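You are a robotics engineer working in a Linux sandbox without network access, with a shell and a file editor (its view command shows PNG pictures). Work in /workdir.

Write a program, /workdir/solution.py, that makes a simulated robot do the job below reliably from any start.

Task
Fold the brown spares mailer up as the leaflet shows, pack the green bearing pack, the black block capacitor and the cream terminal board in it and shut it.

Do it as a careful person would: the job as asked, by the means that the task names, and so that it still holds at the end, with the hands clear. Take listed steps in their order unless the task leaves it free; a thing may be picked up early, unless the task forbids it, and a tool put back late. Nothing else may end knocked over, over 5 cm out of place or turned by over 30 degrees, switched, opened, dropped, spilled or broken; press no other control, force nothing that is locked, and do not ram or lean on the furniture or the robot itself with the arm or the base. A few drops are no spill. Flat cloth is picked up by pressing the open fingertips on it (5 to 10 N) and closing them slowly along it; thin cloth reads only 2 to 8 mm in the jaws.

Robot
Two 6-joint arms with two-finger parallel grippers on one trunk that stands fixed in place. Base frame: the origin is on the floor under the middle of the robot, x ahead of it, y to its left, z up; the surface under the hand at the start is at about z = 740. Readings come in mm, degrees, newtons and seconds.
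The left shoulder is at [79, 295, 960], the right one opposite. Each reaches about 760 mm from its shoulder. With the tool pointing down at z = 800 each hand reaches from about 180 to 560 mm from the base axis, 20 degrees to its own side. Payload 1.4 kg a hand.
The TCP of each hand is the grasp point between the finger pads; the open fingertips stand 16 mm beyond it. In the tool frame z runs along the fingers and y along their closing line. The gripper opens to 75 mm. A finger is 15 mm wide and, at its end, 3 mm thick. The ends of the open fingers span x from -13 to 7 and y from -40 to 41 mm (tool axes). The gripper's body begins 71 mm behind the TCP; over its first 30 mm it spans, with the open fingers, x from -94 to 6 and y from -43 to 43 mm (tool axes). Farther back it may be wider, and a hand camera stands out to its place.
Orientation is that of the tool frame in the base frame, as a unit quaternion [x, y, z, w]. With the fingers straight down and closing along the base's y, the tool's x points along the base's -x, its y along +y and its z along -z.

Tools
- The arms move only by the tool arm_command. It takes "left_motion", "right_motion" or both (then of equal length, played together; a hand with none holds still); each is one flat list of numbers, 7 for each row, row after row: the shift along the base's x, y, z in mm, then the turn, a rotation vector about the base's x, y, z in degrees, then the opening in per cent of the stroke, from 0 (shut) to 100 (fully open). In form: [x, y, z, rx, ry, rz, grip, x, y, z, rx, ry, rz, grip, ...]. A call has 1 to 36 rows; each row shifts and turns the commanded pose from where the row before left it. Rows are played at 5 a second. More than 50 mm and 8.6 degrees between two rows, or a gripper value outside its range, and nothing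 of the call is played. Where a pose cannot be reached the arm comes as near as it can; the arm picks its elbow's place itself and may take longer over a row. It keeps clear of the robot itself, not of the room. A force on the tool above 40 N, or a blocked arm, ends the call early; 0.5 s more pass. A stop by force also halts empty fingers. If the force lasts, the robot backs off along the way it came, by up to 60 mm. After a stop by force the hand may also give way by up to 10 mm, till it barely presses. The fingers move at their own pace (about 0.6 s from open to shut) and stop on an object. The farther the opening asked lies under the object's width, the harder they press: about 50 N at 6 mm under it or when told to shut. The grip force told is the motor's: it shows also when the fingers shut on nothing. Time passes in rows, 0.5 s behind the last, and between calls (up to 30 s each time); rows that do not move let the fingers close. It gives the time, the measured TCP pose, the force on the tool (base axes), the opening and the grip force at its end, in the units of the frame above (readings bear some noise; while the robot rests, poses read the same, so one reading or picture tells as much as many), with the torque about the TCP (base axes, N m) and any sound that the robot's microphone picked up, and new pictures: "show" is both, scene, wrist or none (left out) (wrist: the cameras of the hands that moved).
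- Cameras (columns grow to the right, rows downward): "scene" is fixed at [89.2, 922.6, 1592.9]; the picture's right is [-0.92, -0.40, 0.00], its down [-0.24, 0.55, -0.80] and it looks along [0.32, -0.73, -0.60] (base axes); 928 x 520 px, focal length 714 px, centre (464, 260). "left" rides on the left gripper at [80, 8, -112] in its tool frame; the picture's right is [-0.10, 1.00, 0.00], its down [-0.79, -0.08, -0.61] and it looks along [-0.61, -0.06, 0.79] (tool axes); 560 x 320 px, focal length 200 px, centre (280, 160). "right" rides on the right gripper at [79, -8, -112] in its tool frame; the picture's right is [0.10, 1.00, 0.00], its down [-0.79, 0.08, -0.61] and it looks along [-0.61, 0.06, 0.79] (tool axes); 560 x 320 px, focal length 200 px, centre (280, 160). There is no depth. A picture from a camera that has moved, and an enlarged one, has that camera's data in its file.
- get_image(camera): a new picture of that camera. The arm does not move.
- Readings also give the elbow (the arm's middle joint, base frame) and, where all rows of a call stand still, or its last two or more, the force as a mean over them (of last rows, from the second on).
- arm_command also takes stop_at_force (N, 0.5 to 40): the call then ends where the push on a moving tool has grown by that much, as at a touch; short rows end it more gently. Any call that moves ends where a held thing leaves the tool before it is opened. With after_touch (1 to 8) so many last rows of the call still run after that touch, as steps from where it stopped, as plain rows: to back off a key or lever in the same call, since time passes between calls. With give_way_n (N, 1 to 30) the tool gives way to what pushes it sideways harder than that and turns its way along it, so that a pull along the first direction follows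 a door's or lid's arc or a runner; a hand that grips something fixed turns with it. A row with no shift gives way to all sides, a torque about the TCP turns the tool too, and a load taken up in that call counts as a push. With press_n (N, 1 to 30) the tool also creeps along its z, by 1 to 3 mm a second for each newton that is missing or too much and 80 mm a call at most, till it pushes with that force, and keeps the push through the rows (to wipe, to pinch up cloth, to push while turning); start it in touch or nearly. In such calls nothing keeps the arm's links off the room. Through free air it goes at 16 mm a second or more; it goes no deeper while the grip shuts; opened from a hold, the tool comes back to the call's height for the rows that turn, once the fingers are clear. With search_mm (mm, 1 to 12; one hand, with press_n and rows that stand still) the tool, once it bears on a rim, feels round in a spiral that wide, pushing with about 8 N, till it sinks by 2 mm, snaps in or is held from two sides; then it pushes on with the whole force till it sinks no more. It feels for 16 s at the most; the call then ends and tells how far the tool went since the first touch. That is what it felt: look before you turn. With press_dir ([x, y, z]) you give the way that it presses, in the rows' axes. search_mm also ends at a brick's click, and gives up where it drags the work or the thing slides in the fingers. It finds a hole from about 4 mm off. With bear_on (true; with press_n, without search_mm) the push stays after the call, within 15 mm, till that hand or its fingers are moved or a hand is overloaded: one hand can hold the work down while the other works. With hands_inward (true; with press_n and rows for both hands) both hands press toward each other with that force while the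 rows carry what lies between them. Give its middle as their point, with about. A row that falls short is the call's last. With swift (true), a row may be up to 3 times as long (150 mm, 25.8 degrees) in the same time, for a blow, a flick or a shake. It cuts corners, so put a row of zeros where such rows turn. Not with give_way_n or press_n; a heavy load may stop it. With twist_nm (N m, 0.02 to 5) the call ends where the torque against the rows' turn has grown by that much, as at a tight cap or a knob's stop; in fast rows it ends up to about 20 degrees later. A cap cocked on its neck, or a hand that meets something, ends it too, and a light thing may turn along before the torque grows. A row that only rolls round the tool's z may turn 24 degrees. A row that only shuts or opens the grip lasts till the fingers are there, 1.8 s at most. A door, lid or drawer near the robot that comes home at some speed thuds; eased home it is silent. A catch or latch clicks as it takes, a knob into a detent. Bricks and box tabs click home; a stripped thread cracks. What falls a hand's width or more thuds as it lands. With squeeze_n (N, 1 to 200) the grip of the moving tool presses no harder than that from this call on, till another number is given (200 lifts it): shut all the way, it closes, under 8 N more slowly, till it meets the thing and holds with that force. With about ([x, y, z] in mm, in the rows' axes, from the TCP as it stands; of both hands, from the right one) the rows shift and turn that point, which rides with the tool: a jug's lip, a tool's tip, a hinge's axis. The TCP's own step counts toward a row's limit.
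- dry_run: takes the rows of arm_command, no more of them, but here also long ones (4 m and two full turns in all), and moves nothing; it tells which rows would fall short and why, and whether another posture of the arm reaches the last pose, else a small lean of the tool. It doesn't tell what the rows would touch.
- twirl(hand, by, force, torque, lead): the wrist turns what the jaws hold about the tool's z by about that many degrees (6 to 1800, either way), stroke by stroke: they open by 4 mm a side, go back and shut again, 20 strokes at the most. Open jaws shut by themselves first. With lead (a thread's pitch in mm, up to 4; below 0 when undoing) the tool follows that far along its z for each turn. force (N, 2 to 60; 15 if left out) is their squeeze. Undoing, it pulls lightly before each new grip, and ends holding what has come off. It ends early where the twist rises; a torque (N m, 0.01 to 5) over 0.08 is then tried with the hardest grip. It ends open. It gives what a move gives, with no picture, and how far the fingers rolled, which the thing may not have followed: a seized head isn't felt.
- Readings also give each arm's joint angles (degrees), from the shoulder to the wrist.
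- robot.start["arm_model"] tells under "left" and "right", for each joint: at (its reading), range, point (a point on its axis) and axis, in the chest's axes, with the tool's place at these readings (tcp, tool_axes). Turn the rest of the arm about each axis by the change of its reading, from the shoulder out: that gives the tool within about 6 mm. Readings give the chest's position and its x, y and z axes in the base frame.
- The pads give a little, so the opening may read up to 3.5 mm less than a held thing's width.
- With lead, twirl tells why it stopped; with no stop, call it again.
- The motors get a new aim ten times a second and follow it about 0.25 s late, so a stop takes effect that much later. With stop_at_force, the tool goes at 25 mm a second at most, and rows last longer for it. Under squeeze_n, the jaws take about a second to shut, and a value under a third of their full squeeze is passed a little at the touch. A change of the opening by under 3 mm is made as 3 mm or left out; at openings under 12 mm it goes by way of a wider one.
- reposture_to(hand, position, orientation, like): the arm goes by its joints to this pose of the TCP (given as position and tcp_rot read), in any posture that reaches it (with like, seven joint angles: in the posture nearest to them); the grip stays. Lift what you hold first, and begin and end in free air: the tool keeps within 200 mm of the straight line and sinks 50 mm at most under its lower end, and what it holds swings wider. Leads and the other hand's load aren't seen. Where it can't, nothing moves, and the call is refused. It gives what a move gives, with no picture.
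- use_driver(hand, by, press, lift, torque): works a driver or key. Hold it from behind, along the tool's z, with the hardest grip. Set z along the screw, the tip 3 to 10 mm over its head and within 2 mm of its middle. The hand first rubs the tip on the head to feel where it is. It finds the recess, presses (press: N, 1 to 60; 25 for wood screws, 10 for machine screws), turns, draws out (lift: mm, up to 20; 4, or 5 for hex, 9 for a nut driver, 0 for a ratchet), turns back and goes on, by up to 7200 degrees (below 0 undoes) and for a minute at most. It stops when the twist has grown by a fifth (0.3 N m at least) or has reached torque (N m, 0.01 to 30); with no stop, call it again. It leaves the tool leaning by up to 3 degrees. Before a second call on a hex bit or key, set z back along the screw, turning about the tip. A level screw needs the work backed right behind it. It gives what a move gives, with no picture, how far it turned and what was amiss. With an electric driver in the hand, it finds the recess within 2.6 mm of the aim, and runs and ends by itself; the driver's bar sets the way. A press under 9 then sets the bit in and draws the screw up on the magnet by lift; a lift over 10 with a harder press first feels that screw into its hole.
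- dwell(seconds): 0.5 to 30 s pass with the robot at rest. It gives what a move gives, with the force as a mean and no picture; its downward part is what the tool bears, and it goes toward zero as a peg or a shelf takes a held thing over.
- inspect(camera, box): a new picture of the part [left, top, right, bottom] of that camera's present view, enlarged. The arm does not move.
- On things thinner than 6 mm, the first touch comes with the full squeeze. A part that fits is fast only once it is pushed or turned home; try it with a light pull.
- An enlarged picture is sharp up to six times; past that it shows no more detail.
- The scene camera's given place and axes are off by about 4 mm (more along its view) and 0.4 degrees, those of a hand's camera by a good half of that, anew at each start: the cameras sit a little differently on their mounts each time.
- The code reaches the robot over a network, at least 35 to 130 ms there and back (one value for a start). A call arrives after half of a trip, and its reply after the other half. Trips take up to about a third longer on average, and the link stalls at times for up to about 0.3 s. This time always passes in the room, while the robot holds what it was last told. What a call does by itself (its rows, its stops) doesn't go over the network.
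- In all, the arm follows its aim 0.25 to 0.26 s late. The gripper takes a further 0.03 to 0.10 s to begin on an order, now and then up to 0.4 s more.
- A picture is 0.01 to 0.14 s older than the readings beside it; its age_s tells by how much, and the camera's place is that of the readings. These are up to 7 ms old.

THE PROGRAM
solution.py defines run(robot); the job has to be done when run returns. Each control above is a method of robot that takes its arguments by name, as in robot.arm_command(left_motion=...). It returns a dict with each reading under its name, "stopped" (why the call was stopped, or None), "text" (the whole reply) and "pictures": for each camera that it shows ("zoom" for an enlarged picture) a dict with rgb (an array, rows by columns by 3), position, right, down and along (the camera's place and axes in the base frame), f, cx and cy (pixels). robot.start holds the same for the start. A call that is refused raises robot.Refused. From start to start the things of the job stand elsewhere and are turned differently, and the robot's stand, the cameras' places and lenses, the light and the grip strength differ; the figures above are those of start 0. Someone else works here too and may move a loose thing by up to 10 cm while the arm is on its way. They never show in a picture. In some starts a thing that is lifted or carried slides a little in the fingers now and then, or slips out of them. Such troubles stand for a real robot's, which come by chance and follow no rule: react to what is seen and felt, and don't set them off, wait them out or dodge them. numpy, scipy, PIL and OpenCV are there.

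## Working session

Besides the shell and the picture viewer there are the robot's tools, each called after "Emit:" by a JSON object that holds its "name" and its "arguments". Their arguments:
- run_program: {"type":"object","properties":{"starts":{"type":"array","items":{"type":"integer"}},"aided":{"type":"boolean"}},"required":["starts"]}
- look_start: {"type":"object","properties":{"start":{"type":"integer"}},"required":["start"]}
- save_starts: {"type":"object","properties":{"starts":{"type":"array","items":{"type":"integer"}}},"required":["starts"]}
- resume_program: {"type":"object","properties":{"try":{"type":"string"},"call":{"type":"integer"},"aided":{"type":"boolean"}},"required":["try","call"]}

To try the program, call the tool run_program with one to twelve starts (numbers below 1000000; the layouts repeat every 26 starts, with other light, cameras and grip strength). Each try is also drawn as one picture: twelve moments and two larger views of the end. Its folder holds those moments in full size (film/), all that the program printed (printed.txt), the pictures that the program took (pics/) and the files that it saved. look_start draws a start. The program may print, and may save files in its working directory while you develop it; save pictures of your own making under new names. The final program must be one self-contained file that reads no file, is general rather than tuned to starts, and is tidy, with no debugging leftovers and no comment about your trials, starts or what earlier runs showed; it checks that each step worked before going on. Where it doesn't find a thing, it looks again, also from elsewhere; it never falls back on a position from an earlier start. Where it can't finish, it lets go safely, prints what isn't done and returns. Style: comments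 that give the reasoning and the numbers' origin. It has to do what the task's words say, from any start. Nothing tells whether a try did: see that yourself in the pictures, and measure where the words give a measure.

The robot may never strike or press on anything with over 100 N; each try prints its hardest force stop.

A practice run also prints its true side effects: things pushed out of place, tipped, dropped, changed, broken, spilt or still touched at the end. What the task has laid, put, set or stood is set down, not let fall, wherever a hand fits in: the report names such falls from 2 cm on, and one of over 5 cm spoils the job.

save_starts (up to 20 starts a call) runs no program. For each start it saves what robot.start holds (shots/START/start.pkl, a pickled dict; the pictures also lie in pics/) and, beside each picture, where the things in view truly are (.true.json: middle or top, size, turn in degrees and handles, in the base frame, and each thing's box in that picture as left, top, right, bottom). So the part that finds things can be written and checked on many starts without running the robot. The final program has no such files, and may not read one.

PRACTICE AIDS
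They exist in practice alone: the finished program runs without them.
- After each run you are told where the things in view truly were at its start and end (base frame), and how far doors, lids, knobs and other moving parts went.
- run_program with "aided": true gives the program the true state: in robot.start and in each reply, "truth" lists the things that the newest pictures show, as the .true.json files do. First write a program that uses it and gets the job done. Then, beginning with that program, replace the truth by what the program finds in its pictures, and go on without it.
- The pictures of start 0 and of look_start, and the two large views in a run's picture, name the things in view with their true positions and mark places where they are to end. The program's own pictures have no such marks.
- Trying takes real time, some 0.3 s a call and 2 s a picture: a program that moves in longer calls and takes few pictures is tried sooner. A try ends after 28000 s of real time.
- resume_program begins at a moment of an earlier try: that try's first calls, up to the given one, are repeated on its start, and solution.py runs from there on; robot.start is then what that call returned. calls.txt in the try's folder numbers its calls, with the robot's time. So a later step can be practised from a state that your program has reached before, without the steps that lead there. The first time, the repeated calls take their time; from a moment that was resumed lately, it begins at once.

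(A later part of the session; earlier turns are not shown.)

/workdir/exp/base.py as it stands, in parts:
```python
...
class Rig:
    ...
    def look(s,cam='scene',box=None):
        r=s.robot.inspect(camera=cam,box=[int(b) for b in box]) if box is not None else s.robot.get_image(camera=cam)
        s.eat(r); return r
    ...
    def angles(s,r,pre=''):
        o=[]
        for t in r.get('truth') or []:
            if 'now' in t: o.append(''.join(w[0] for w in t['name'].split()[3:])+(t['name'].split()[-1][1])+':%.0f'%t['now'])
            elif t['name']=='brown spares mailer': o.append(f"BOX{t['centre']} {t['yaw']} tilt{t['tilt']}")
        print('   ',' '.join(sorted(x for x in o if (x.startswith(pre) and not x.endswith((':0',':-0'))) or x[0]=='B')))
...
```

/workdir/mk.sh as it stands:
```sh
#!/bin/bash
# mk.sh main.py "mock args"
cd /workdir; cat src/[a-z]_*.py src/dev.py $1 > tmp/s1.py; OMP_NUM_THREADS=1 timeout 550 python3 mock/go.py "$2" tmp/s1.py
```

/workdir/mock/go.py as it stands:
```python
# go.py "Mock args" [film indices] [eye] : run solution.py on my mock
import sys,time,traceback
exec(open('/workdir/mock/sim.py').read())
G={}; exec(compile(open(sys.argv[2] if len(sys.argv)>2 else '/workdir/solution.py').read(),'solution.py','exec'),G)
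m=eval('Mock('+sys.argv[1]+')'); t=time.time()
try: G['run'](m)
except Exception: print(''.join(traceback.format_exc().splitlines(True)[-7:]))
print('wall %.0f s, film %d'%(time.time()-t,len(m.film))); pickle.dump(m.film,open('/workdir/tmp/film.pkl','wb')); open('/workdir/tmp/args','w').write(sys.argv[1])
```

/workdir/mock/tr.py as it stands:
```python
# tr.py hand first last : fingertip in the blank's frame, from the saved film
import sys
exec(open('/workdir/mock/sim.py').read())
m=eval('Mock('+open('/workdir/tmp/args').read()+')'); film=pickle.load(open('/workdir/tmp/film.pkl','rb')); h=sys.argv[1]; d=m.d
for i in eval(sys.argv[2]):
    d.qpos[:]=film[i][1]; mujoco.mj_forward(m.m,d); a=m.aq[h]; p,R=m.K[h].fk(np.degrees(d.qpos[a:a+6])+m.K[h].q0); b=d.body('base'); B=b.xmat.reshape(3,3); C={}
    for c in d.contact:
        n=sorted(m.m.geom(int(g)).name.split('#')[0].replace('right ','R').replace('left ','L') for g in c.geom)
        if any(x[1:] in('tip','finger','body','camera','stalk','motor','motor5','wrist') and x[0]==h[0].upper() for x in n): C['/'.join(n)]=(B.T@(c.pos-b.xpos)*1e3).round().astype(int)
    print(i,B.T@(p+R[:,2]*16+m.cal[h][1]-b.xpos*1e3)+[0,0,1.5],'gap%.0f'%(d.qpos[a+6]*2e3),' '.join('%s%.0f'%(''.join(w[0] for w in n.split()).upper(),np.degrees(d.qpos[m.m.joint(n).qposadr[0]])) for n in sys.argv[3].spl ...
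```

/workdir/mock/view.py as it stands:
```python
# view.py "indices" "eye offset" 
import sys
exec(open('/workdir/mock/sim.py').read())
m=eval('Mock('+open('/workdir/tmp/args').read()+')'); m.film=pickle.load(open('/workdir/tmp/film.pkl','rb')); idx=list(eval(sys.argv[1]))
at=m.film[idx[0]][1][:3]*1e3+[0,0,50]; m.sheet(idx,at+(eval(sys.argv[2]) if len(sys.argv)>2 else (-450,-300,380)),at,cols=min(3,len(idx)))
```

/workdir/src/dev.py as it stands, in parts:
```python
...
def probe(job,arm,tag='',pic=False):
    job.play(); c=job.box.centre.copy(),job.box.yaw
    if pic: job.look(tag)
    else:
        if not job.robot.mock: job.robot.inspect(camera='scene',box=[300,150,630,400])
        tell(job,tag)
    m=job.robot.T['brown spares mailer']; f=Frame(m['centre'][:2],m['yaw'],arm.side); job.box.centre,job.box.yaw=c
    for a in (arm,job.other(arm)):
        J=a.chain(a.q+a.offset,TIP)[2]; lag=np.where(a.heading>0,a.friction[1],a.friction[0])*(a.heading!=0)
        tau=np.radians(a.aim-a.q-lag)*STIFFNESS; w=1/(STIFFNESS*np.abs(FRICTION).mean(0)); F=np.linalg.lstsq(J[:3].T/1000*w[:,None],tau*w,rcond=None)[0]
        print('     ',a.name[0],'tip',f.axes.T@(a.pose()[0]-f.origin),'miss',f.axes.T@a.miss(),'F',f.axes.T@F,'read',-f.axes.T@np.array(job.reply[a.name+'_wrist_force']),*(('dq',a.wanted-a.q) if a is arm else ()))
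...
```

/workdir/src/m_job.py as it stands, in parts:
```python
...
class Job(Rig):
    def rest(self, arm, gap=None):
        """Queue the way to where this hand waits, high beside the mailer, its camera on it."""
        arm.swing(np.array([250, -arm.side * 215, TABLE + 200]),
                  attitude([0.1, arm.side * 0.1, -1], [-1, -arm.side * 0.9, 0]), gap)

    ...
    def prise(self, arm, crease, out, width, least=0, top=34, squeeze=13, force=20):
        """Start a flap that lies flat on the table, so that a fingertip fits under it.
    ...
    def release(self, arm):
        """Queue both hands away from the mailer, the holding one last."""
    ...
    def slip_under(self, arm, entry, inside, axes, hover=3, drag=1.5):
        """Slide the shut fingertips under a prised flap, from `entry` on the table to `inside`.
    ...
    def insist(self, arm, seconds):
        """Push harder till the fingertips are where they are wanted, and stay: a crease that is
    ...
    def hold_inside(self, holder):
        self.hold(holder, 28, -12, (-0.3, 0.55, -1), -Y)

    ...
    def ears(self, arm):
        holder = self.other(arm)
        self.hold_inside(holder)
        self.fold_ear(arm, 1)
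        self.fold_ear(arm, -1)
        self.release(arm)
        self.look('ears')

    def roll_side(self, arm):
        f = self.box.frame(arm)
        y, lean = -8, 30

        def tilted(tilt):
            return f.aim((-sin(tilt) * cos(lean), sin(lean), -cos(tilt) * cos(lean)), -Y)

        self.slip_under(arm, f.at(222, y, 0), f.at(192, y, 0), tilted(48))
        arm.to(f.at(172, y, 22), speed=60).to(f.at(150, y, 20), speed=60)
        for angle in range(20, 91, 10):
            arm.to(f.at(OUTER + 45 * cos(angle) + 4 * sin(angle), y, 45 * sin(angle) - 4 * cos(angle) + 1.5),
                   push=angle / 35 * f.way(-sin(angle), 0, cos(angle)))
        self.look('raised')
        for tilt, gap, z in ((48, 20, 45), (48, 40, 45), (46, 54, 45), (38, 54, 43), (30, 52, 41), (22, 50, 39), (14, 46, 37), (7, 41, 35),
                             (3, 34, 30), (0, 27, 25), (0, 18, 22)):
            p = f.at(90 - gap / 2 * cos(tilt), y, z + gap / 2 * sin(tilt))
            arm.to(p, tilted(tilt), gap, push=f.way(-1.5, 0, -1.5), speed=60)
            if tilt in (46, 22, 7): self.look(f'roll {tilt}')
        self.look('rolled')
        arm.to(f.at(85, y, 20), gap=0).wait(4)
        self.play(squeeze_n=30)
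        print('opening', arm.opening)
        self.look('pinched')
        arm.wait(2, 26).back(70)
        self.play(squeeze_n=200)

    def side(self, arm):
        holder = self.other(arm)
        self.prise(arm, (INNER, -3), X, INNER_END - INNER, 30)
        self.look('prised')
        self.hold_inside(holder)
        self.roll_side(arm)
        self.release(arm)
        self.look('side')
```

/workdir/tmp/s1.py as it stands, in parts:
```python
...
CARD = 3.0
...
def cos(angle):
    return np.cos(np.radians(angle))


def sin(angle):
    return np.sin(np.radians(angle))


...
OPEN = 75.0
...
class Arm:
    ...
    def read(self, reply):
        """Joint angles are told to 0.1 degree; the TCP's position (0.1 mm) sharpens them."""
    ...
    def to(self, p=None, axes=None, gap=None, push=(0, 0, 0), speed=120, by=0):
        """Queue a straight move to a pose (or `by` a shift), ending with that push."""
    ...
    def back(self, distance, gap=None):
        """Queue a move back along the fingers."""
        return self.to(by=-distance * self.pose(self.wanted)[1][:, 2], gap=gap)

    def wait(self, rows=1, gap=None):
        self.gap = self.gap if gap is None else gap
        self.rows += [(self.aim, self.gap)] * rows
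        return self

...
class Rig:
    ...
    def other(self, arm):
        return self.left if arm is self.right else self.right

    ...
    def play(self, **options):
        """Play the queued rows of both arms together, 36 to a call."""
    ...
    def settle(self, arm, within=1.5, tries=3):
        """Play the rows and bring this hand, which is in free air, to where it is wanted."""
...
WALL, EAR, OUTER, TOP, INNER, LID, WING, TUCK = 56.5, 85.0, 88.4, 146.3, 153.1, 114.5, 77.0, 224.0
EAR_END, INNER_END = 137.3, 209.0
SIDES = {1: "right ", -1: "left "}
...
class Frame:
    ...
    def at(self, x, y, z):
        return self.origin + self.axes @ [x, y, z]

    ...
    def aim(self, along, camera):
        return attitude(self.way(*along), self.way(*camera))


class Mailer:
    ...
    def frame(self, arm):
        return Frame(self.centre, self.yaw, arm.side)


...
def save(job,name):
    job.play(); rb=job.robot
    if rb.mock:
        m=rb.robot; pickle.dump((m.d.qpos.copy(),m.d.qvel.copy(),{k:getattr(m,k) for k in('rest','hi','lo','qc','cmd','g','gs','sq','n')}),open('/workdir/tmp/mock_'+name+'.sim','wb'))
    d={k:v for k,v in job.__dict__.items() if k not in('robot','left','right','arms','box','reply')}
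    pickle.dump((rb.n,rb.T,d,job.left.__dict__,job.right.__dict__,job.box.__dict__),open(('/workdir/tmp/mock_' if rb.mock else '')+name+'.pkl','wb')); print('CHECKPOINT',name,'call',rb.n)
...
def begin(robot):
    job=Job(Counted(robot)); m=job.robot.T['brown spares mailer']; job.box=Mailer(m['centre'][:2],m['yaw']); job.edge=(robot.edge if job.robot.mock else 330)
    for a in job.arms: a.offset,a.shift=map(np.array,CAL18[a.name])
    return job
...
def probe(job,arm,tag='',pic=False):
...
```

```bash
cd /workdir
python3 - <<'E'
s=open('/workdir/src/m_job.py').read()
i=s.index("    def roll_side(self, arm):")
s=s[:i]+'''    def roll_side(self, arm):
        f = self.box.frame(arm)
        y, lean = -6, 28

        def tilted(tilt):
            return f.aim((-sin(tilt) * cos(lean), sin(lean), -cos(tilt) * cos(lean)), -Y)

        def ray(angle):
            return f.way(cos(angle), 0, sin(angle))

        def contact(outer, inner, radius=39):
            way = outer + inner
            return (f.at(OUTER, y, CARD / 2) + (TOP - OUTER) * ray(outer) + (INNER - TOP) * ray(outer + inner / 2)
                    + (radius + 17) * ray(way) - 17 * ray(max(way, 48)) + 4 * ray(max(way, 48) - 90))

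        self.slip_under(arm, f.at(220, y, 0), f.at(197, y, 0), tilted(48))
        for outer, inner in ((8, 26), (20, 30), (35, 32), (50, 33), (65, 34), (80, 35), (90, 40)):
            arm.to(contact(outer, inner), push=1.8 * ray(outer + inner / 2 + 90), speed=80)
        self.probe(arm, 'raised', True)
        for inner, tilt in ((52, 48), (66, 42), (80, 33), (95, 24), (110, 16), (125, 9), (140, 4), (152, 1), (160, 0)):
            p = contact(90, inner)
            gap = (OUTER + 3 - f.way(1, 0, 0) @ (p - f.origin)) / cos(tilt)
            down = np.interp(inner, [60, 110, 150], [0, 1.5, 3.5])
            arm.to(p - gap / 2 * ray(180 - tilt), tilted(tilt), gap, speed=60,
                   push=2.5 * ray(min(inner + 180, 270)) - down * Z)
            if inner in (66, 95, 125): self.probe(arm, f'roll {inner}', True)
        self.probe(arm, 'rolled', True)
        arm.to(f.at(85, y, 14), gap=0, push=-5 * Z).wait(4)
        self.play(squeeze_n=40)
        print('opening', arm.opening)
        self.probe(arm, 'pinched', True)
        arm.to().wait(2, 24).back(70)
        self.play(squeeze_n=200)

    def prise_side(self, arm, least=0, top=34):
        self.prise(arm, (INNER, -3), X, INNER_END - INNER, least, top, squeeze=12, force=15)
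        self.rest(arm)
        self.look('prised')

    def side(self, arm):
        holder = self.other(arm)
        self.hold_inside(holder)
        self.roll_side(arm)
        self.release(arm)
        self.look('side')
'''
open('/workdir/src/m_job.py','w').write(s)
E
cat > t/c.py <<'E'
def run(robot):
    job=begin(robot); job.rest(job.left); job.rest(job.right); job.play(); job.side(job.right); save(job,'s1'); job.side(job.left); save(job,'s2')
E
cat > t/b.py <<'E'
def run(robot):
    job=begin(robot); job.rest(job.left); job.rest(job.right); job.play(); job.prise_side(job.right); job.prise_side(job.left)
E
./mk.sh t/b.py "blank=(416,-4,-85),edge=330" | cut -c1-200
./mk.sh t/c.py "blank=(416,-4,-85),edge=330,angles={'front wall':75,'back wall':73,'lid':-3,'right lid wing':18,**{s+e:84 for s in('left ','right ') for e in('front ear','back ear')},'left inner wall':15,'right inner wall':15}" | grep -v ' l tip' | cut -c1-200 | head -40
```

```text
lean 0
gap 61.7 miss [ 0.3  0.9 -0.5]
[rolled] c5 t10 box(416,-2,-85,tilt0) RIW36
      f40 hits: Rinner wall/Rtip 41, Router wall/Rtip 14, Rtip/Rwall top 25, Rtip/table 23
gap 52.0
[prised] c7 t15 box(416,-1,-85,tilt0) RIW14
      f62 hits: Rinner wall/Rtip 17
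lean 0
gap 61.7 miss [-0.4 -0.1 -0.6]
[rolled] c11 t23 box(417,-4,-85,tilt0) LIW36
      f95 hits: Linner wall/Ltip 35, Louter wall/Ltip 19, Ltip/Lwall top 14, Ltip/table 19
gap 52.2
[prised] c13 t28 box(417,-4,-85,tilt0) LIW14
      f118 hits: Linner wall/Ltip 20, Ltip/Lwall top 2
wall 12 s, film 119
felt 0.29647391354344244
hover miss [-0.2 -0.  -0.5]
[under] c5 t9 box(416,-4,-85,tilt0) BW73 FW75 LBE84 LFE84 LIW15 lid-3 RBE84 RFE84 RIW19 RLW18 RWT3
      f37 hits: base/Ltip 21, Rinner wall/Rtip 9, Rtip/table 4
under miss [-0.5  1.  -0.4]
[raised] c6 t13 box(416,-4,-85,tilt0) RBE88 RFE88 RIW26 ROW86 RWT22
      f52 hits: base/Ltip 17, Rinner wall/Rtip 2
      r tip [65.2 -5.3 97.4] miss [-1.  -1.6  0.2] F [-1.5 -0.5 -0.2] read [0. 0. 0.] dq [ 0.   0.  -0.   0.3 -0.4  0.1]
[roll 66] c7 t14 box(416,-4,-85,tilt0) RBE96 RFE92 RIW44 ROW58 RWT67
      f57 hits: base/Ltip 16, Rinner wall/Rtip 12
      r tip [59.4 -6.  88.1] miss [ 11.6  -0.1 -21.8] F [-3.2  3.8 -9.1] read [0. 0. 0.] dq [ 0.   1.9  0.4  0.3  4.3 -1.3]
[roll 95] c8 t15 box(416,-4,-85,tilt0) RBE106 RFE102 RIW54 ROW64 RWT57
      f62 hits: base/Ltip 16, Rinner wall/Rtip 19
      r tip [49.4 -5.2 79.5] miss [ 18.4  -0.8 -25.4] F [ -2.4   6.  -13.9] read [0. 0. 0.] dq [-0.3  2.6  1.  -1.   4.5 -1.3]
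[roll 125] c9 t16 box(416,-4,-85,tilt0) RBE94 RFE89 RIW60 ROW58 RWT53
      f66 hits: base/Ltip 16, Rinner wall/Rtip 25
      r tip [56.1 -4.1 71.5] miss [ 13.7  -1.9 -31.5] F [ -3.8   9.6 -23.1] read [0. 0. 0.] dq [-0.8  4.2  1.5 -3.5  1.6 -0.3]
[rolled] c10 t17 box(416,-4,-85,tilt0) BW74 RBE108 RFE103 RIW63 ROW65 RWT50
      f70 hits: base/Ltip 16, Rinner wall/Rtip 35
      r tip [56.6 -3.3 66.4] miss [ 21.4  -2.8 -41.1] F [ -2.4  13.2 -31.9] read [0. 0. 0.] dq [-1.6  5.5  2.  -4.4  1.6 -0.1]
opening -1.0
[pinched] c11 t19 box(416,-4,-85,tilt0) BW85 FW85 RBE149 RFE141 ROW81
      f76 hits: base/Ltip 16, Rinner wall/Rtip 34
      r tip [53.  -1.3 60.1] miss [ 32.   -4.8 -46.1] F [ -2.2  14.1 -31.9] read [0. 0. 0.] dq [-1.5  6.1  2.2 -3.8  4.5 -0.4]
[side] c13 t25 box(416,-4,-85,tilt0) BW73 FW75 RBE85 RFE85 RIW30 ROW41 RWT34
      f103 hits: base/Ltip 27, Rinner wall/Rtip 32
CHECKPOINT s1 call 13
felt 0.3601101100364499
hover miss [ 0.3  0.2 -0.3]
[under] c17 t32 box(416,-4,-85,tilt0) LIW18 LWT3
      f132 hits: base/Rtip 17, Linner wall/Ltip 9, Ltip/table 5
under miss [-0.9  0.1 -1. ]
[raised] c18 t35 box(416,-4,-85,tilt0) LBE89 LFE89 LIW25 LOW88 LWT19
      f147 hits: base/Rtip 18, Linner wall/Ltip 2
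      r tip [-29.3 -13.9   5.7] miss [1.3 1.9 0.2] F [  0.3   0.4 -14.4] read [0. 0. 0.]
[roll 66] c19 t36 box(416,-4,-85,tilt0) LBE98 LFE94 LIW41 LOW61 LWT68
      f152 hits: base/Rtip 27, Linner wall/Ltip 11
      r tip [-29.2 -14.    5.7] miss [1.3 1.9 0.3] F [  0.3   0.3 -14.4] read [0. 0. 0.]
[roll 95] c20 t38 box(416,-4,-85,tilt0) LBE102 LFE98 LIW51 LOW64 LWT59
      f157 hits: base/Rtip 16, Linner wall/Ltip 16
```

```bash
cd /workdir && python3 - <<'E'
s=open('/workdir/src/m_job.py').read()
i=s.index("        for inner, tilt in ((52, 48)"); j=s.index("        self.probe(arm, 'rolled', True)")
s=s[:i]+'''        for inner, x, z, down in ((42, 71, 93, 0), (44, 79, 86, 0), (46, 87, 78, 0), (48, 95, 70, 0), (54, 96, 61, 0), (62, 94, 52, 0),
                                  (76, 91, 46, 0.5), (92, 90, 42, 1), (108, 90, 37, 1.5), (124, 90, 32, 2.5), (140, 90, 24, 3), (156, 90, 19, 3.5)):
            p, behind = contact(90, inner), f.at(x, y, z)
            gap = np.linalg.norm(p - behind)
            tilt = np.degrees(np.arcsin((p - behind)[2] / gap)) if inner > 46 else 46
            arm.to((p + behind) / 2, tilted(tilt), gap, speed=60, push=2 * ray(min(inner + 180, 260)) - down * Z)
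            if inner in (48, 76, 124): self.probe(arm, f'roll {inner}', True)
'''+s[j:]
open('/workdir/src/m_job.py','w').write(s)
s=open('/workdir/src/dev.py').read()
s=s.replace("for a in (arm,job.other(arm)):","for a in (arm,):")
open('/workdir/src/dev.py','w').write(s)
E
cat > t/c.py <<'E'
def run(robot):
    job=begin(robot); job.rest(job.left); job.rest(job.right); job.play(); job.side(job.right); save(job,'s1')
E
./mk.sh t/c.py "blank=(416,-4,-85),edge=330,angles={'front wall':75,'back wall':73,'lid':-3,'right lid wing':18,**{s+e:84 for s in('left ','right ') for e in('front ear','back ear')},'left inner wall':15,'right inner wall':15}" | cut -c1-200 | tail -n +6
```

```text
[raised] c6 t13 box(416,-4,-85,tilt0) RBE88 RFE88 RIW26 ROW86 RWT22
      f52 hits: base/Ltip 17, Rinner wall/Rtip 2
      r tip [65.2 -5.3 97.4] miss [-1.  -1.6  0.2] F [-1.5 -0.5 -0.2] read [0. 0. 0.] dq [ 0.   0.  -0.   0.3 -0.4  0.1]
[roll 48] c7 t14 box(416,-4,-85,tilt0) RBE84 RFE84 RIW34 ROW45 RWT72
      f58 hits: base/Ltip 16, Rinner wall/Rtip 2
      r tip [75.5 -5.3 83.7] miss [ 1.7 -0.7 -1.4] F [-0.7 -0.3 -1. ] read [0. 0. 0.] dq [-0.1  0.1  0.1  0.3  0.2 -0. ]
[roll 76] c8 t15 box(416,-4,-85,tilt0) RBE109 RFE106 RIW28 ROW51 RWT86
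      f62 hits: base/Ltip 16, Rinner wall/Rtip 16
      r tip [62.3 -5.3 82.5] miss [  6.9  -0.7 -20.4] F [ -5.2   5.3 -11.2] read [0. 0. 0.] dq [ 0.5  2.4  0.4 -1.   3.3 -1. ]
[roll 124] c9 t16 box(416,-4,-85,tilt0) BW77 FW79 RBE128 RFE124 RIW26 ROW59 RWT88
      f67 hits: base/Ltip 16, Rinner wall/Rtip 26
      r tip [53.  -4.6 71.3] miss [ 15.9  -1.4 -33.3] F [ -5.1   9.3 -21. ] read [0. 0. 0.] dq [-0.4  4.5  1.3 -3.3  3.3 -0.8]
[rolled] c10 t17 box(416,-4,-85,tilt0) BW81 FW82 RBE141 RFE139 RIW33 ROW64 RWT81
      f70 hits: base/Ltip 16, Rinner wall/Rtip 36
      r tip [55.2 -3.7 68.2] miss [ 20.8  -2.4 -45.3] F [ -8.1  13.4 -29.5] read [0. 0. 0.] dq [-0.2  6.2  1.5 -4.4  5.2 -1.1]
opening -1.1
[pinched] c11 t19 box(416,-4,-85,tilt0) BW84 FW85 RBE151 RFE149 RIW38 ROW68 RWT76
      f76 hits: base/Ltip 16, Rinner wall/Rtip 45
      r tip [64.3 -1.6 62.2] miss [ 20.7  -4.5 -48.2] F [-11.1  16.6 -36.9] read [0. 0. 0.] dq [ 0.7  6.6  1.3 -4.2  7.1 -0.8]
[side] c13 t25 box(416,-4,-85,tilt0) BW73 FW75 RBE86 RFE86 RIW17 ROW41 RWT42
      f103 hits: base/Ltip 47, Rinner wall/Rtip 40
CHECKPOINT s1 call 13
wall 11 s, film 104
```

```bash
cd /workdir && python3 mock/tr.py right "range(48,63)" "right outer wall,right wall top,right inner wall" && python3 mock/view.py "[52,54,55,56,58,60]" "(-420,-160,60)"
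```

```text
48 [105.   -4.9  99.8] gap-1 ROW68 RWT15 RIW24 Rinner wall/Rtip[102  -9  98]
49 [ 92.   -4.9 100.7] gap-1 ROW75 RWT15 RIW24 Rinner wall/Rtip[89 -9 99]
50 [ 80.3  -5.1 101.4] gap-1 ROW79 RWT18 RIW25 Rinner wall/Rtip[ 77  -9 100]
51 [70.3 -5.1 98.2] gap-1 ROW83 RWT22 RIW26 Rinner wall/Rtip[ 67 -10  97]
52 [65.2 -5.1 97.3] gap-1 ROW86 RWT22 RIW26 Rinner wall/Rtip[ 65 -10  93]
53 [65.8 -5.2 95.7] gap9 ROW78 RWT34 RIW30 Rinner wall/Rtip[ 69 -10  87]
54 [67.2 -5.3 94.4] gap20 ROW70 RWT46 RIW32 Rinner wall/Rtip[ 74 -10  82]
55 [72.1 -5.2 89.2] gap32 ROW57 RWT62 RIW34 Rinner wall/Rtip[ 83 -10  73]
56 [74.6 -5.3 84.3] gap43 ROW47 RWT74 RIW36 Rinner wall/Rtip[ 91 -10  65]
57 [75.  -5.3 83.6] gap43 ROW45 RWT74 RIW34 Rinner wall/Rtip[ 93 -10  66]
58 [75.5 -5.3 83.8] gap43 ROW45 RWT72 RIW34 Rinner wall/Rtip[ 94 -10  66]
59 [73.8 -5.5 83.3] gap50 ROW43 RWT74 RIW36 Rinner wall/Rtip[ 95 -10  64]
60 [70.1 -5.5 82.8] gap54 ROW44 RWT82 RIW33 Rinner wall/Rtip[ 91 -10  60]
61 [66.4 -5.5 82.9] gap54 ROW47 RWT86 RIW29 Rinner wall/Rtip[87 -9 60]
62 [62.3 -5.3 82.5] gap54 ROW51 RWT86 RIW28 Rinner wall/Rtip[84 -9 60]
```

View /workdir/tmp/m.png

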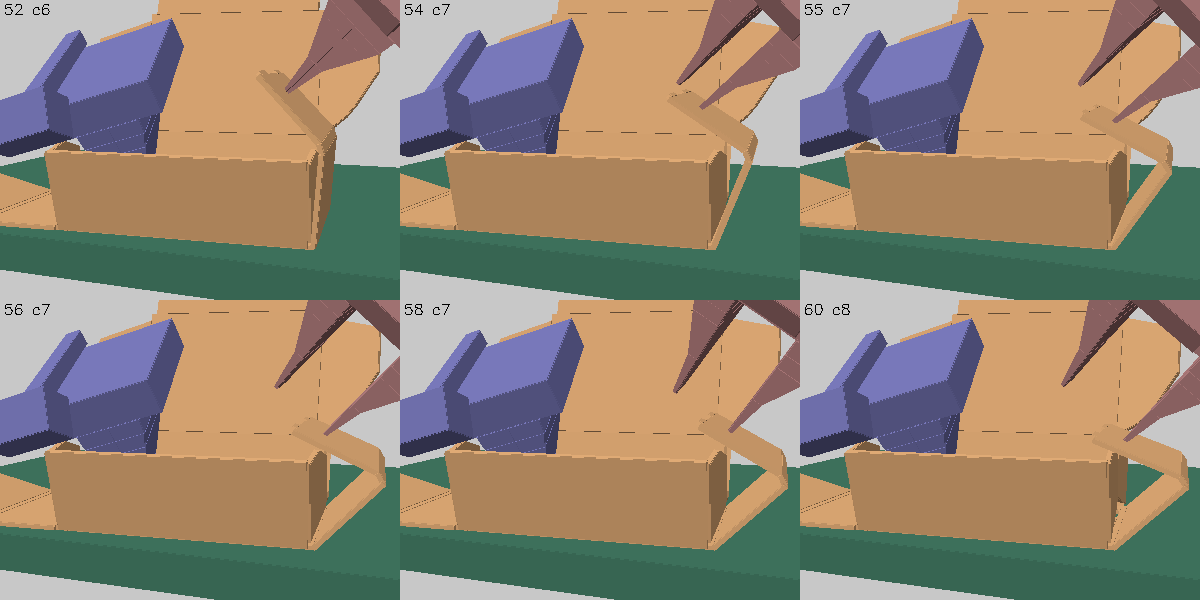

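```bash
cd /workdir && python3 - <<'E'
s=open('/workdir/src/m_job.py').read()
i=s.index("        for outer, inner in ((8, 26)"); j=s.index("        self.probe(arm, 'rolled', True)")
s=s[:i]+'''        for outer, inner in ((8, 26), (20, 30), (35, 32), (50, 33), (65, 34), (80, 35), (90, 38)):
            arm.to(contact(outer, inner), tilted(np.interp(outer, [40, 90], [48, 24])), push=1.8 * ray(outer + inner / 2 + 90), speed=80)
        self.probe(arm, 'raised', True)
        for inner, x, z, down in ((40, 73, 96, 0), (42, 83, 91, 0), (45, 94, 84, 0), (50, 100, 72, 0), (56, 99, 60, 0), (64, 94, 50, 0),
                                  (76, 91, 45, 0.5), (92, 90, 42, 1), (108, 90, 37, 1.5), (124, 90, 32, 2.5), (140, 90, 24, 3), (156, 90, 19, 3.5)):
            p, behind = contact(90, inner), f.at(x, y, z)
            gap = np.linalg.norm(p - behind)
            tilt = np.degrees(np.arcsin((p - behind)[2] / gap)) if inner > 45 else 24
            arm.to((p + behind) / 2, tilted(tilt), gap, speed=60, push=2 * ray(min(inner + 180, 260)) - down * Z)
            if inner in (50, 76, 124): self.probe(arm, f'roll {inner}', True)
'''+s[j:]
open('/workdir/src/m_job.py','w').write(s)
E
A="blank=(416,-4,-85),edge=330,angles={'front wall':75,'back wall':73,'lid':-3,'right lid wing':18,**{s+e:84 for s in('left ','right ') for e in('front ear','back ear')},'left inner wall':15,'right inner wall':15}"; echo "$A" > tmp/A_ears
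./mk.sh t/c.py "$A" | cut -c1-200 | tail -n +6;  python3 mock/tr.py right "range(52,78)" "right outer wall,right wall top,right inner wall" | cut -c1-170
```

```text
[raised] c6 t13 box(416,-4,-85,tilt0) RBE88 RFE88 RIW25 ROW87 RWT21
      f52 hits: base/Ltip 17, Rinner wall/Rtip 2
      r tip [65.8 -5.  98.8] miss [-0.5 -1.   0.2] F [-1.6 -0.4  0. ] read [0. 0. 0.] dq [ 0.  -0.1  0.   0.2 -0.3  0.1]
[roll 50] c7 t14 box(416,-4,-85,tilt0) RBE84 RFE85 RIW31 ROW76 RWT42
      f57 hits: base/Ltip 27, Rinner wall/Rtip 1
      r tip [80.9 -5.8 81.2] miss [-1.4 -0.   1.7] F [-1.2 -0.4 -0.8] read [0. 0. 0.] dq [ 0.  -0.2 -0.  -0.  -0.4  0. ]
[roll 76] c8 t15 box(416,-4,-85,tilt0) RBE98 RFE99 RIW23 ROW93 RWT27
      f62 hits: base/Ltip 28, Rinner wall/Rtip 3, Router wall/Rtip 17, Rtip/Rwall top 6
      r tip [67.3 -5.8 79. ] miss [  2.4  -0.1 -17.4] F [ -7.5   6.3 -13. ] read [0. 0. 0.] dq [ 0.9  2.2  0.3 -1.6  3.2 -0.7]
[roll 124] c9 t16 box(416,-3,-85,tilt0) RBE102 RFE104 RIW33 RWT42
      f67 hits: base/Ltip 26, Rinner wall/Rtip 2, Router wall/Rtip 26
      r tip [65.6 -5.3 68.2] miss [  3.9  -0.6 -30.2] F [ -7.1  10.1 -23.2] read [0. 0. 0.] dq [ 0.1  4.7  1.1 -4.7  1.2 -0.3]
[rolled] c10 t17 box(416,-3,-85,tilt0) RBE116 RFE119 ROW99 RWT40
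      f70 hits: base/Ltip 18, Rinner wall/Rtip 5, Router wall/Rtip 37
      r tip [67.8 -4.9 65.8] miss [  8.8  -1.1 -42.9] F [-10.5  15.  -33.6] read [0. 0. 0.] dq [ 0.4  6.6  1.4 -6.3  3.3 -0.3]
opening 8.5
[pinched] c11 t19 box(416,-3,-85,tilt0) BW71 FW72 RBE124 RFE124 RIW29 ROW100 RWT53
      f76 hits: base/Ltip 73, Rinner wall/Rtip 55, Router wall/Rtip 39, Rtip/Rwall top 37
      r tip [74.7 -4.2 63. ] miss [ 11.5  -1.9 -49. ] F [-14.   19.  -42.4] read [0. 0. 0.] dq [ 1.2  7.5  1.4 -6.6  5.9 -0.8]
[side] c13 t25 box(416,-3,-85,tilt0) BW72 FW75 RBE85 RFE85 RIW22 ROW49 RWT25
      f103 hits: base/Ltip 25, Rinner wall/Rtip 63, Router wall/Rtip 2, Rtip/Rwall top 49
CHECKPOINT s1 call 13
wall 9 s, film 104
52 [65.8 -4.9 98.7] gap-1 ROW87 RWT21 RIW25 Rinner wall/Rtip[63 -9 96]
53 [67.2 -5.1 97.4] gap9 ROW85 RWT24 RIW27 Rinner wall/Rtip[60 -9 97]
54 [72.3 -5.4 94. ] gap21 ROW81 RWT29 RIW29 Rinner wall/Rtip[ 59 -10  96]
55 [76.9 -5.5 90.3] gap35 ROW80 RWT33 RIW30 Rinner wall/Rtip[ 58 -10  95]
56 [80.1 -5.7 84.1] gap47 ROW78 RWT37 RIW31 Rinner wall/Rtip[ 56 -10  92]
57 [80.8 -5.7 81.1] gap47 ROW76 RWT42 RIW31 Rinner wall/Rtip[ 57 -10  89]
58 [80.7 -5.9 78.4] gap53 ROW77 RWT42 RIW31 Rinner wall/Rtip[ 54 -10  89]
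59 [78.8 -5.9 77.5] gap53 ROW79 RWT42 RIW29 Rtip/Rwall top[100 -10  59] Rinner wall/Rtip[ 55 -10  89]
60 [71.5 -5.8 78.9] gap55 ROW88 RWT30 RIW26 Router wall/Rtip[ 92 -10  58] Rinner wall/Rtip[ 49 -10  93]
61 [68.3 -5.9 79.2] gap55 ROW92 RWT27 RIW25 Router wall/Rtip[ 88 -10  58] Rinner wall/Rtip[ 46 -11  94]
62 [67.4 -5.8 78.9] gap55 ROW93 RWT27 RIW23 Router wall/Rtip[ 87 -10  58] Rinner wall/Rtip[ 45 -10  93]
63 [66.9 -5.6 77.1] gap52 ROW94 RWT29 RIW24 Router wall/Rtip[ 86 -10  58] Rinner wall/Rtip[ 45 -10  90]
64 [66.2 -5.6 75.5] gap52 ROW93 RWT32 RIW26 Router wall/Rtip[ 87 -10  58] Rinner wall/Rtip[ 43 -10  86]
65 [64.6 -5.5 72.7] gap49 ROW94 RWT35 RIW28 Router wall/Rtip[ 85 -10  58] Rinner wall/Rtip[ 42 -10  80]
66 [65.4 -5.4 69.4] gap44 ROW94 RWT41 RIW30 Router wall/Rtip[ 85 -10  58] Rinner wall/Rtip[ 44 -10  74]
67 [65.6 -5.3 68.2] gap44 ROW94 RWT42 RIW33 Router wall/Rtip[86 -9 58] Rinner wall/Rtip[ 44 -10  71]
68 [67.2 -5.2 67.1] gap38 ROW95 RWT43 RIW33 Router wall/Rtip[85 -9 58] Rinner wall/Rtip[ 49 -10  69]
69 [68.3 -5.1 65.8] gap29 ROW98 RWT42 RIW30 Router wall/Rtip[82 -9 57] Rinner wall/Rtip[ 54 -10  67]
70 [67.9 -5.  65.9] gap29 ROW99 RWT40 RIW32 Router wall/Rtip[81 -9 57] Rinner wall/Rtip[ 54 -10  67]
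71 [74.6 -4.6 63. ] gap11 ROW100 RWT46 RIW49 Router wall/Rtip[80 -9 57] Rtip/Rwall top[79 -7 58] Rinner wall/Rtip[69 -9 61]
72 [74.4 -4.6 63. ] gap10 ROW100 RWT46 RIW46 Router wall/Rtip[80 -9 57] Rtip/Rwall top[79 -7 58] Rinner wall/Rtip[69 -9 61]
73 [74.5 -4.5 63. ] gap10 ROW100 RWT48 RIW42 Router wall/Rtip[80 -9 57] Rtip/Rwall top[79 -7 58] Rinner wall/Rtip[69 -9 61]
74 [74.5 -4.5 63. ] gap9 ROW100 RWT50 RIW39 Router wall/Rtip[79 -9 57] Rtip/Rwall top[79 -7 58] Rinner wall/Rtip[69 -9 61]
75 [74.6 -4.4 63. ] gap9 ROW100 RWT51 RIW36 Router wall/Rtip[79 -9 57] Rtip/Rwall top[79 -7 58] Rinner wall/Rtip[70 -9 61]
76 [74.7 -4.2 63. ] gap8 ROW100 RWT53 RIW29 Router wall/Rtip[79 -9 57] Rtip/Rwall top[78 -7 58] Rinner wall/Rtip[70 -9 61]
77 [74.8 -4.2 63. ] gap8 ROW101 RWT54 RIW25 Rtip/Rwall top[78 -7 58] Rinner wall/Rtip[70 -9 61]
```

```bash
cd /workdir && python3 - <<'E'
s=open('/workdir/src/m_job.py').read()
i=s.index("        for inner, x, z, down in ((40, 73"); j=s.index("            p, behind = contact")
s=s[:i]+'''        for inner, x, z, down in ((42, 73, 97, 0), (46, 86, 92, 0), (50, 99, 86, 0), (57, 110, 76, 0), (65, 113, 62, 0), (73, 110, 49, 0),
                                  (82, 102, 40, 0), (92, 92, 38, 0.5), (108, 90, 34, 1.5), (124, 90, 29, 2.5), (140, 90, 22, 3), (156, 90, 16, 3.5)):
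'''+s[j:]
s=s.replace("if inner > 45 else 24","if inner > 50 else 20").replace("[48, 24]","[48, 20]").replace("if inner in (50, 76, 124)","if inner in (65, 92, 124)").replace("radius=39","radius=42").replace("(radius + 17) * ray(way) - 17 * ray","(radius + 14) * ray(way) - 14 * ray")
open('/workdir/src/m_job.py','w').write(s)
E
./mk.sh t/c.py "$(cat tmp/A_ears)" | cut -c1-200 | tail -n +6;  python3 mock/tr.py right "range(52,80,2)" "right outer wall,right wall top,right inner wall" | cut -c1-170
```

```text
[raised] c6 t13 box(416,-4,-85,tilt0) RBE88 RFE88 RIW26 ROW86 RWT22
      f52 hits: base/Ltip 17, Rinner wall/Rtip 2
      r tip [ 63.7  -5.2 101. ] miss [-0.2 -0.8  0.3] F [-1.5 -0.4  0.1] read [0. 0. 0.] dq [-0.  -0.1 -0.   0.2 -0.2  0. ]
[roll 65] c7 t14 box(416,-4,-85,tilt0) RBE84 RFE84 RIW33 ROW38 RWT70
      f58 hits: base/Ltip 40, Rinner wall/Rtip 3
      r tip [81.2 -6.3 75.1] miss [-0.4  0.5 -0.8] F [-0.9  0.1 -1.6] read [0. 0. 0.] dq [-0.1  0.2  0.  -0.3 -0.2  0.1]
[roll 92] c8 t15 box(416,-4,-85,tilt0) RBE89 RFE87 RIW15 ROW35 RWT102
      f62 hits: base/Ltip 16, Rinner wall/Rtip 28
      r tip [84.5 -4.6 68. ] miss [-17.6  -1.3 -15.7] F [-11.5   8.7 -17. ] read [0. 0. 0.] dq [ 1.7  3.9  0.4 -5.4 -1.7  0.5]
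[roll 124] c9 t16 box(416,-4,-85,tilt0) RBE90 RFE90 RIW28 ROW5 RWT125
      f66 hits: base/Ltip 17, Rinner wall/Rtip 28
      r tip [96.4 -4.4 29.2] miss [-28.5  -1.5   6.5] F [-5.5  0.1 -5.9] read [0. 0. 0.] dq [ 1.2  0.  -0.1 -2.3 -5.4  1.7]
[rolled] c10 t17 box(416,-4,-85,tilt0) RIW18 ROW-0 RWT139
      f69 hits: base/Ltip 25, Rfinger/Rfront ear 23, Rfront ear/Rtip 12, Rinner wall/Rtip 34
      r tip [96.5 -3.7 24.2] miss [-20.8  -2.2  -4.2] F [ -6.    3.7 -13.4] read [0. 0. 0.] dq [ 0.   1.4  0.7 -4.  -6.   1. ]
opening 32.2
[pinched] c11 t19 box(416,-4,-85,tilt0) RIW20
      f75 hits: base/Ltip 26, Rfinger/Rfront ear 33, Rfront ear/Rtip 16, Rinner wall/Rtip 57
      r tip [94.6 -3.2 25.1] miss [ -9.4  -2.8 -11.1] F [ -4.1   3.9 -11.5] read [0. 0. 0.] dq [-1.   2.2  1.  -4.  -5.   0.9]
[side] c13 t25 box(416,-3,-85,tilt0) RBE84 RFE84 RIW18 ROW22 RWT71
      f102 hits: base/Ltip 40, Rfinger/Rfront ear 41, Rfront ear/Rtip 18, Rinner wall/Rtip 52
CHECKPOINT s1 call 13
wall 8 s, film 103
52 [ 63.7  -5.2 101. ] gap-1 ROW86 RWT22 RIW26 Rinner wall/Rtip[ 61 -10  98]
54 [71.1 -5.7 94.6] gap28 ROW80 RWT33 RIW30 Rinner wall/Rtip[ 55 -10  96]
56 [82.7 -6.3 85.2] gap60 ROW51 RWT45 RIW30 Rinner wall/Rtip[111 -11  73]
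58 [81.2 -6.4 75.1] gap69 ROW38 RWT70 RIW33 Rinner wall/Rtip[113 -11  59]
60 [81.5 -5.7 70. ] gap68 ROW34 RWT98 RIW19 Rinner wall/Rtip[111 -11  51]
62 [84.5 -4.5 68. ] gap58 ROW35 RWT102 RIW15 Rinner wall/Rtip[109 -10  51]
64 [89.5 -4.1 60.8] gap52 ROW30 RWT103 RIW16 Rinner wall/Rtip[113 -10  48]
66 [96.4 -4.3 29.2] gap47 ROW5 RWT125 RIW28 Rinner wall/Rtip[119 -10  21]
68 [97.1 -3.9 24.2] gap34 ROW-0 RWT136 RIW21 Rfront ear/Rtip[ 84 -18  52] Rfinger/Rfront ear[ 84 -25  54] Rinner wall/Rtip[114  -9  18]
70 [96.  -3.6 24.3] gap33 ROW-0 RWT143 RIW14 Rfront ear/Rtip[ 84 -18  52] Rfinger/Rfront ear[ 84 -25  54] Rinner wall/Rtip[112  -9  18]
72 [95.4 -3.5 24.5] gap33 ROW-0 RWT143 RIW14 Rfront ear/Rtip[ 84 -19  52] Rfinger/Rfront ear[ 84 -25  54] Rinner wall/Rtip[111  -8  18]
74 [95.1 -3.4 24.8] gap33 ROW-0 RWT140 RIW18 Rfront ear/Rtip[ 84 -19  53] Rfinger/Rfront ear[ 84 -24  54] Rinner wall/Rtip[111  -8  18]
76 [94.5 -3.1 25.1] gap32 ROW-0 RWT138 RIW20 Rfront ear/Rtip[ 84 -19  53] Rfinger/Rfront ear[ 84 -24  54] Rinner wall/Rtip[110  -8  18]
78 [94.  -2.9 25.4] gap31 ROW-0 RWT137 RIW21 Rfront ear/Rtip[ 84 -19  53] Rfinger/Rfront ear[ 84 -24  54] Rinner wall/Rtip[109  -7  19]
```

```bash
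cd /workdir && python3 - <<'E'
s=open('/workdir/src/m_job.py').read()
i=s.index("    def roll_side(self, arm):"); j=s.index("    def prise_side(self")
s=s[:i]+'''    def tilted(self, arm, tilt, lean=28):
        return self.box.frame(arm).aim((-sin(tilt) * cos(lean), sin(lean), -cos(tilt) * cos(lean)), -Y)

    def crease_side(self, arm, y=-6):
        f = self.box.frame(arm)

        def ray(angle):
            return f.way(cos(angle), 0, sin(angle))

        def contact(outer, inner, radius=39):
            way = outer + inner
            return (f.at(OUTER, y, CARD / 2) + (TOP - OUTER) * ray(outer) + (INNER - TOP) * ray(outer + inner / 2)
                    + (radius + 17) * ray(way) - 17 * ray(max(way, 48)) + 4 * ray(max(way, 48) - 90))

        self.slip_under(arm, f.at(220, y, 0), f.at(194, y, 0), self.tilted(arm, 48))
        for outer, inner in ((8, 26), (20, 30), (35, 32), (50, 33), (65, 34)):
            arm.to(contact(outer, inner), push=1.8 * ray(outer + inner / 2 + 90), speed=80)
        self.probe(arm, 'raised', True)
        for outer, inner in ((55, 55), (40, 85), (25, 115), (10, 145), (0, 168)):
            arm.to(contact(outer, inner), push=(1 + inner / 60) * ray(outer + inner + 90), speed=80)
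        self.insist(arm, 6)
        for outer, inner in ((10, 145), (20, 115), (22, 85), (20, 60)):
            arm.to(contact(outer, inner))
        self.probe(arm, 'creased', True)

    def roll_side(self, arm, y=-6):
        f = self.box.frame(arm)

        def ray(angle):
            return f.way(cos(angle), 0, sin(angle))

        def jaws(behind, tilt, gap, push):
            arm.to(behind + gap / 2 * ray(180 - tilt), self.tilted(arm, tilt), gap, speed=70,
                   push=np.r_[push, 0, 0, 0])

        def contact(outer, radius=41):
            return f.at(OUTER, y, CARD / 2) + (radius + 13) * ray(outer) - 13 * ray(max(outer, 48)) + 3 * ray(max(outer, 48) - 90)

        start = max(self.box.angles[SIDES[arm.side] + 'outer wall'], 22)
        entry = contact(start) + f.way(30, 0, 0)
        arm.to(by=f.way(45, 0, 0))
        jaws(entry + f.way(15, 0, 25), 48, OPEN, 0 * Z)
        jaws(entry, 48, OPEN, 0 * Z)
        self.settle(arm, 2)
        jaws(contact(start), 48, OPEN, 0 * Z)
        self.probe(arm, 'behind', True)
        for outer in np.linspace(start, 92, 6)[1:]:
            jaws(contact(outer), 48, OPEN, 3.2 * ray(outer + 90))
        self.probe(arm, 'up', True)
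        for inner, z, down in ((72, 42, 0), (90, 41, 1.5), (108, 37, 3), (124, 32, 4), (140, 25, 5), (156, 18, 5.5)):
            p = f.at(OUTER, y, CARD / 2 + TOP - OUTER) + (INNER - TOP) * ray(90 + inner / 2) + 38 * ray(90 + inner) + 2 * ray(inner)
            behind = f.at(89, y, z)
            gap = np.linalg.norm(p - behind)
            jaws(behind, np.degrees(np.arcsin((p - behind)[2] / gap)), gap, 2.5 * ray(180) - down * Z)
            if inner in (90, 124): self.probe(arm, f'roll {inner}', True)
        self.probe(arm, 'rolled', True)
        arm.to(f.at(85, y, 14), self.tilted(arm, 0), gap=0, push=-5 * Z).wait(4)
        self.play(squeeze_n=40)
        print('opening', arm.opening)
        self.probe(arm, 'pinched', True)
        arm.to().wait(2, 24).back(70)
        self.play(squeeze_n=200)

'''+s[j:]
s=s.replace("        self.roll_side(arm)\n","        self.crease_side(arm)\n        self.roll_side(arm)\n")
open('/workdir/src/m_job.py','w').write(s)
E
./mk.sh t/c.py "$(cat tmp/A_ears)" | cut -c1-200 | tail -n +6
```

```text
[raised] c6 t12 box(416,-4,-85,tilt0) RIW23 ROW64 RWT14
      f48 hits: base/Ltip 17, Rinner wall/Rtip 2
      r tip [111.4  -4.7 100.1] miss [ 0.3 -1.3 -0.2] F [-1.1 -0.6  0.8] read [0. 0. 0.] dq [-0.1 -0.   0.   0.4 -0.2 -0. ]
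short 0.507464621563839 push [-0.1  0.8 -3.7]
[flat] c7 t14 box(416,-4,-85,tilt0) RBE90 RFE90 RIW98 ROW12 RWT76
      f57 hits: base/Ltip 17, Rinner wall/Rtip 4
[creased] c9 t21 box(416,-4,-85,tilt0) RBE85 RFE87 RIW105 ROW21 RWT74
      f63 hits: base/Ltip 16, Rinner wall/Rtip 3
      r tip [157.9  -5.9  64.3] miss [ 0.  -0.1 -0. ] F [ 0.1 -0.1  0.2] read [0. 0. 0.] dq [-0.   0.  -0.   0.  -0.1 -0. ]
[behind] c11 t24 box(416,-4,-85,tilt0) 
      f77 hits: base/Ltip 16
      r tip [107.   -6.   37.9] miss [-0.1  0.   0.1] F [ 0.  -0.1  0.1] read [0. 0. 0.] dq [-0.  0. -0.  0. -0.  0.]
[up] c12 t26 box(416,-4,-85,tilt0) RBE97 RFE97 RIW125 ROW75 RWT57
      f83 hits: base/Ltip 26, Router wall/Rtip 7
      r tip [75.3 -4.9 65.5] miss [-10.4  -1.1   4.9] F [-7.   1.1 -0.8] read [0. 0. 0.] dq [ 0.8  0.3 -0.3 -1.2 -1.8  0.8]
[roll 90] c13 t27 box(416,-3,-85,tilt0) RBE90 RFE90 RIW121 ROW64 RWT62
      f87 hits: base/Ltip 36, Router wall/Rtip 6
      r tip [83.6 -4.7 45.8] miss [-15.7  -1.4   7.8] F [-5.1 -0.7 -0.2] read [0. 0. 0.] dq [ 0.8 -0.2 -0.3 -1.  -3.2  1.1]
[roll 124] c14 t28 box(416,-3,-85,tilt0) RIW124 ROW66 RWT58
      f91 hits: base/Ltip 19, Rfinger/Router wall 5, Router wall/Rtip 7
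      r tip [88.5 -6.1 33.6] miss [-18.6   0.1   3.9] F [-6.1  0.6 -5.9] read [0. 0. 0.] dq [ 0.8  0.1 -0.1 -1.8 -3.2  1.5]
[rolled] c15 t29 box(416,-3,-85,tilt0) RBE87 RFE86 RIW131 ROW64 RWT52
      f94 hits: base/Ltip 24, Rfinger/Router wall 205, Rfront ear/Rtip 18, Router wall/Rtip 166
      r tip [94.9 -5.8 32.6] miss [-17.5  -0.3 -10.1] F [-10.9   7.7 -21.3] read [0. 0. 0.] dq [ 1.2  2.7  0.5 -4.8 -2.   2.2]
opening 14.9
[pinched] c16 t31 box(416,-3,-85,tilt0) RBE105 RFE100 RIW141 ROW90 RWT41
      f102 hits: base/Ltip 19, Rfinger/Router wall 23, Rfront ear/Rtip 42, Router wall/Rtip 39
      r tip [82.5 -5.2 34.3] miss [  3.2  -0.8 -20.3] F [ -1.6   6.8 -19.3] read [0. 0. 0.] dq [-0.4  3.   1.  -3.6 -0.2 -0.3]
[side] c18 t37 box(412,-5,-88,tilt0) RBE87 RFE88 RIW115 ROW41 RWT66
      f129 hits: base/Ltip 41, Rfinger/Router wall 209, Rfront ear/Rtip 61, Router wall/Rtip 182, Rtip/Rwall top 4
CHECKPOINT s1 call 18
wall 14 s, film 130
```

```bash
cd /workdir && python3 - <<'E'
s=open('/workdir/src/m_job.py').read()
s=s.replace("((8, 26), (20, 30), (35, 32), (50, 33), (65, 34))","((8, 26), (20, 30), (35, 32), (48, 36))")
s=s.replace("((55, 55), (40, 85), (25, 115), (10, 145), (0, 168))","((40, 60), (28, 88), (16, 115), (9, 135), (5, 152))")
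s=s.replace("((10, 145), (20, 115), (22, 85), (20, 60))","((10, 130), (16, 105), (18, 80), (18, 58))")
open('/workdir/src/m_job.py','w').write(s)
E
./mk.sh t/c.py "$(cat tmp/A_ears)" | cut -c1-200 | tail -n +6
```

```text
[raised] c6 t11 box(416,-4,-85,tilt0) RIW23 ROW49 RWT13
      f46 hits: base/Ltip 17, Rinner wall/Rtip 2
      r tip [137.1  -4.5  90.2] miss [ 0.9 -1.5 -1.1] F [-0.9 -0.6  1.1] read [0. 0. 0.] dq [-0.1  0.   0.1  0.4  0.  -0. ]
short 1.2013258108182707 push [-0.1  1.4 -3.3]
[flat] c7 t13 box(416,-4,-85,tilt0) RBE89 RFE89 RIW60 ROW10 RWT92
      f53 hits: base/Ltip 17, Rinner wall/Rtip 4
[creased] c9 t20 box(416,-4,-85,tilt0) RBE84 RFE84 RIW28 ROW19 RWT45
      f59 hits: base/Ltip 16, Rinner wall/Rtip 4
      r tip [161.3  -5.9  61.2] miss [ 0.1 -0.1  0. ] F [ 0.2 -0.2  0.2] read [0. 0. 0.] dq [-0.   0.  -0.   0.  -0.1 -0. ]
[behind] c11 t24 box(416,-4,-85,tilt0) 
      f73 hits: base/Ltip 16, Rtip/Rwall top 0
      r tip [107.7  -5.9  37.4] miss [-0.8 -0.1  0.6] F [-0.3  0.1 -0.1] read [0. 0. 0.] dq [ 0.1 -0.  -0.  -0.1 -0.2  0. ]
[up] c12 t25 box(416,-4,-85,tilt0) RBE89 RFE89 ROW88
      f79 hits: base/Ltip 17, Router wall/Rtip 5
      r tip [67.9 -5.8 68.9] miss [-3.1 -0.2  1.5] F [-4.2  0.3 -0.1] read [0. 0. 0.] dq [ 0.2  0.1 -0.1 -0.5 -0.6  0.4]
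[roll 90] c13 t26 box(416,-4,-85,tilt0) RIW40 RWT54
      f83 hits: base/Ltip 25, Rinner wall/Rtip 2, Router wall/Rtip 7
      r tip [71.1 -5.5 54.1] miss [-3.7 -0.5 -0.5] F [-4.1  0.8 -3. ] read [0. 0. 0.] dq [ 0.3  0.3 -0.  -0.6 -0.5  0.2]
[roll 124] c14 t27 box(416,-4,-85,tilt0) RIW73 RWT52
      f87 hits: base/Ltip 26, Rinner wall/Rtip 5, Router wall/Rtip 10
      r tip [72.2 -4.5 40.5] miss [-2.3 -1.6 -3. ] F [-3.7  1.  -6.5] read [0. 0. 0.] dq [ 0.2  0.5  0.1 -0.4 -0.4  0.3]
[rolled] c15 t28 box(416,-4,-85,tilt0) RIW104 RWT43
      f90 hits: base/Ltip 26, Rinner wall/Rtip 12, Router wall/Rtip 18
      r tip [78.2 -3.9 34.5] miss [ -1.   -2.1 -12. ] F [ -6.    4.  -13.2] read [0. 0. 0.] dq [ 0.2  2.1  0.3 -1.8  0.2  0.7]
opening 18.2
[pinched] c16 t30 box(416,-3,-85,tilt0) BW74 RIW117 ROW89 RWT45
      f98 hits: base/Ltip 19, Rfinger/Router wall 4, Rinner wall/Rtip 51, Router wall/Rtip 46
      r tip [81.  -3.7 33.4] miss [  4.5  -2.4 -19.4] F [ -1.2   5.6 -16.8] read [0. 0. 0.] dq [-0.2  2.9  0.7 -2.7  0.3 -0.4]
[side] c18 t36 box(408,-10,-91,tilt0) BW73 RBE84 RFE84 RIW59 ROW43
      f125 hits: base/Ltip 59, Rfinger/Router wall 17, Rinner wall/Rtip 47, Router wall/Rtip 40, Rtip/Rwall top 3
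CHECKPOINT s1 call 18
wall 14 s, film 126
```

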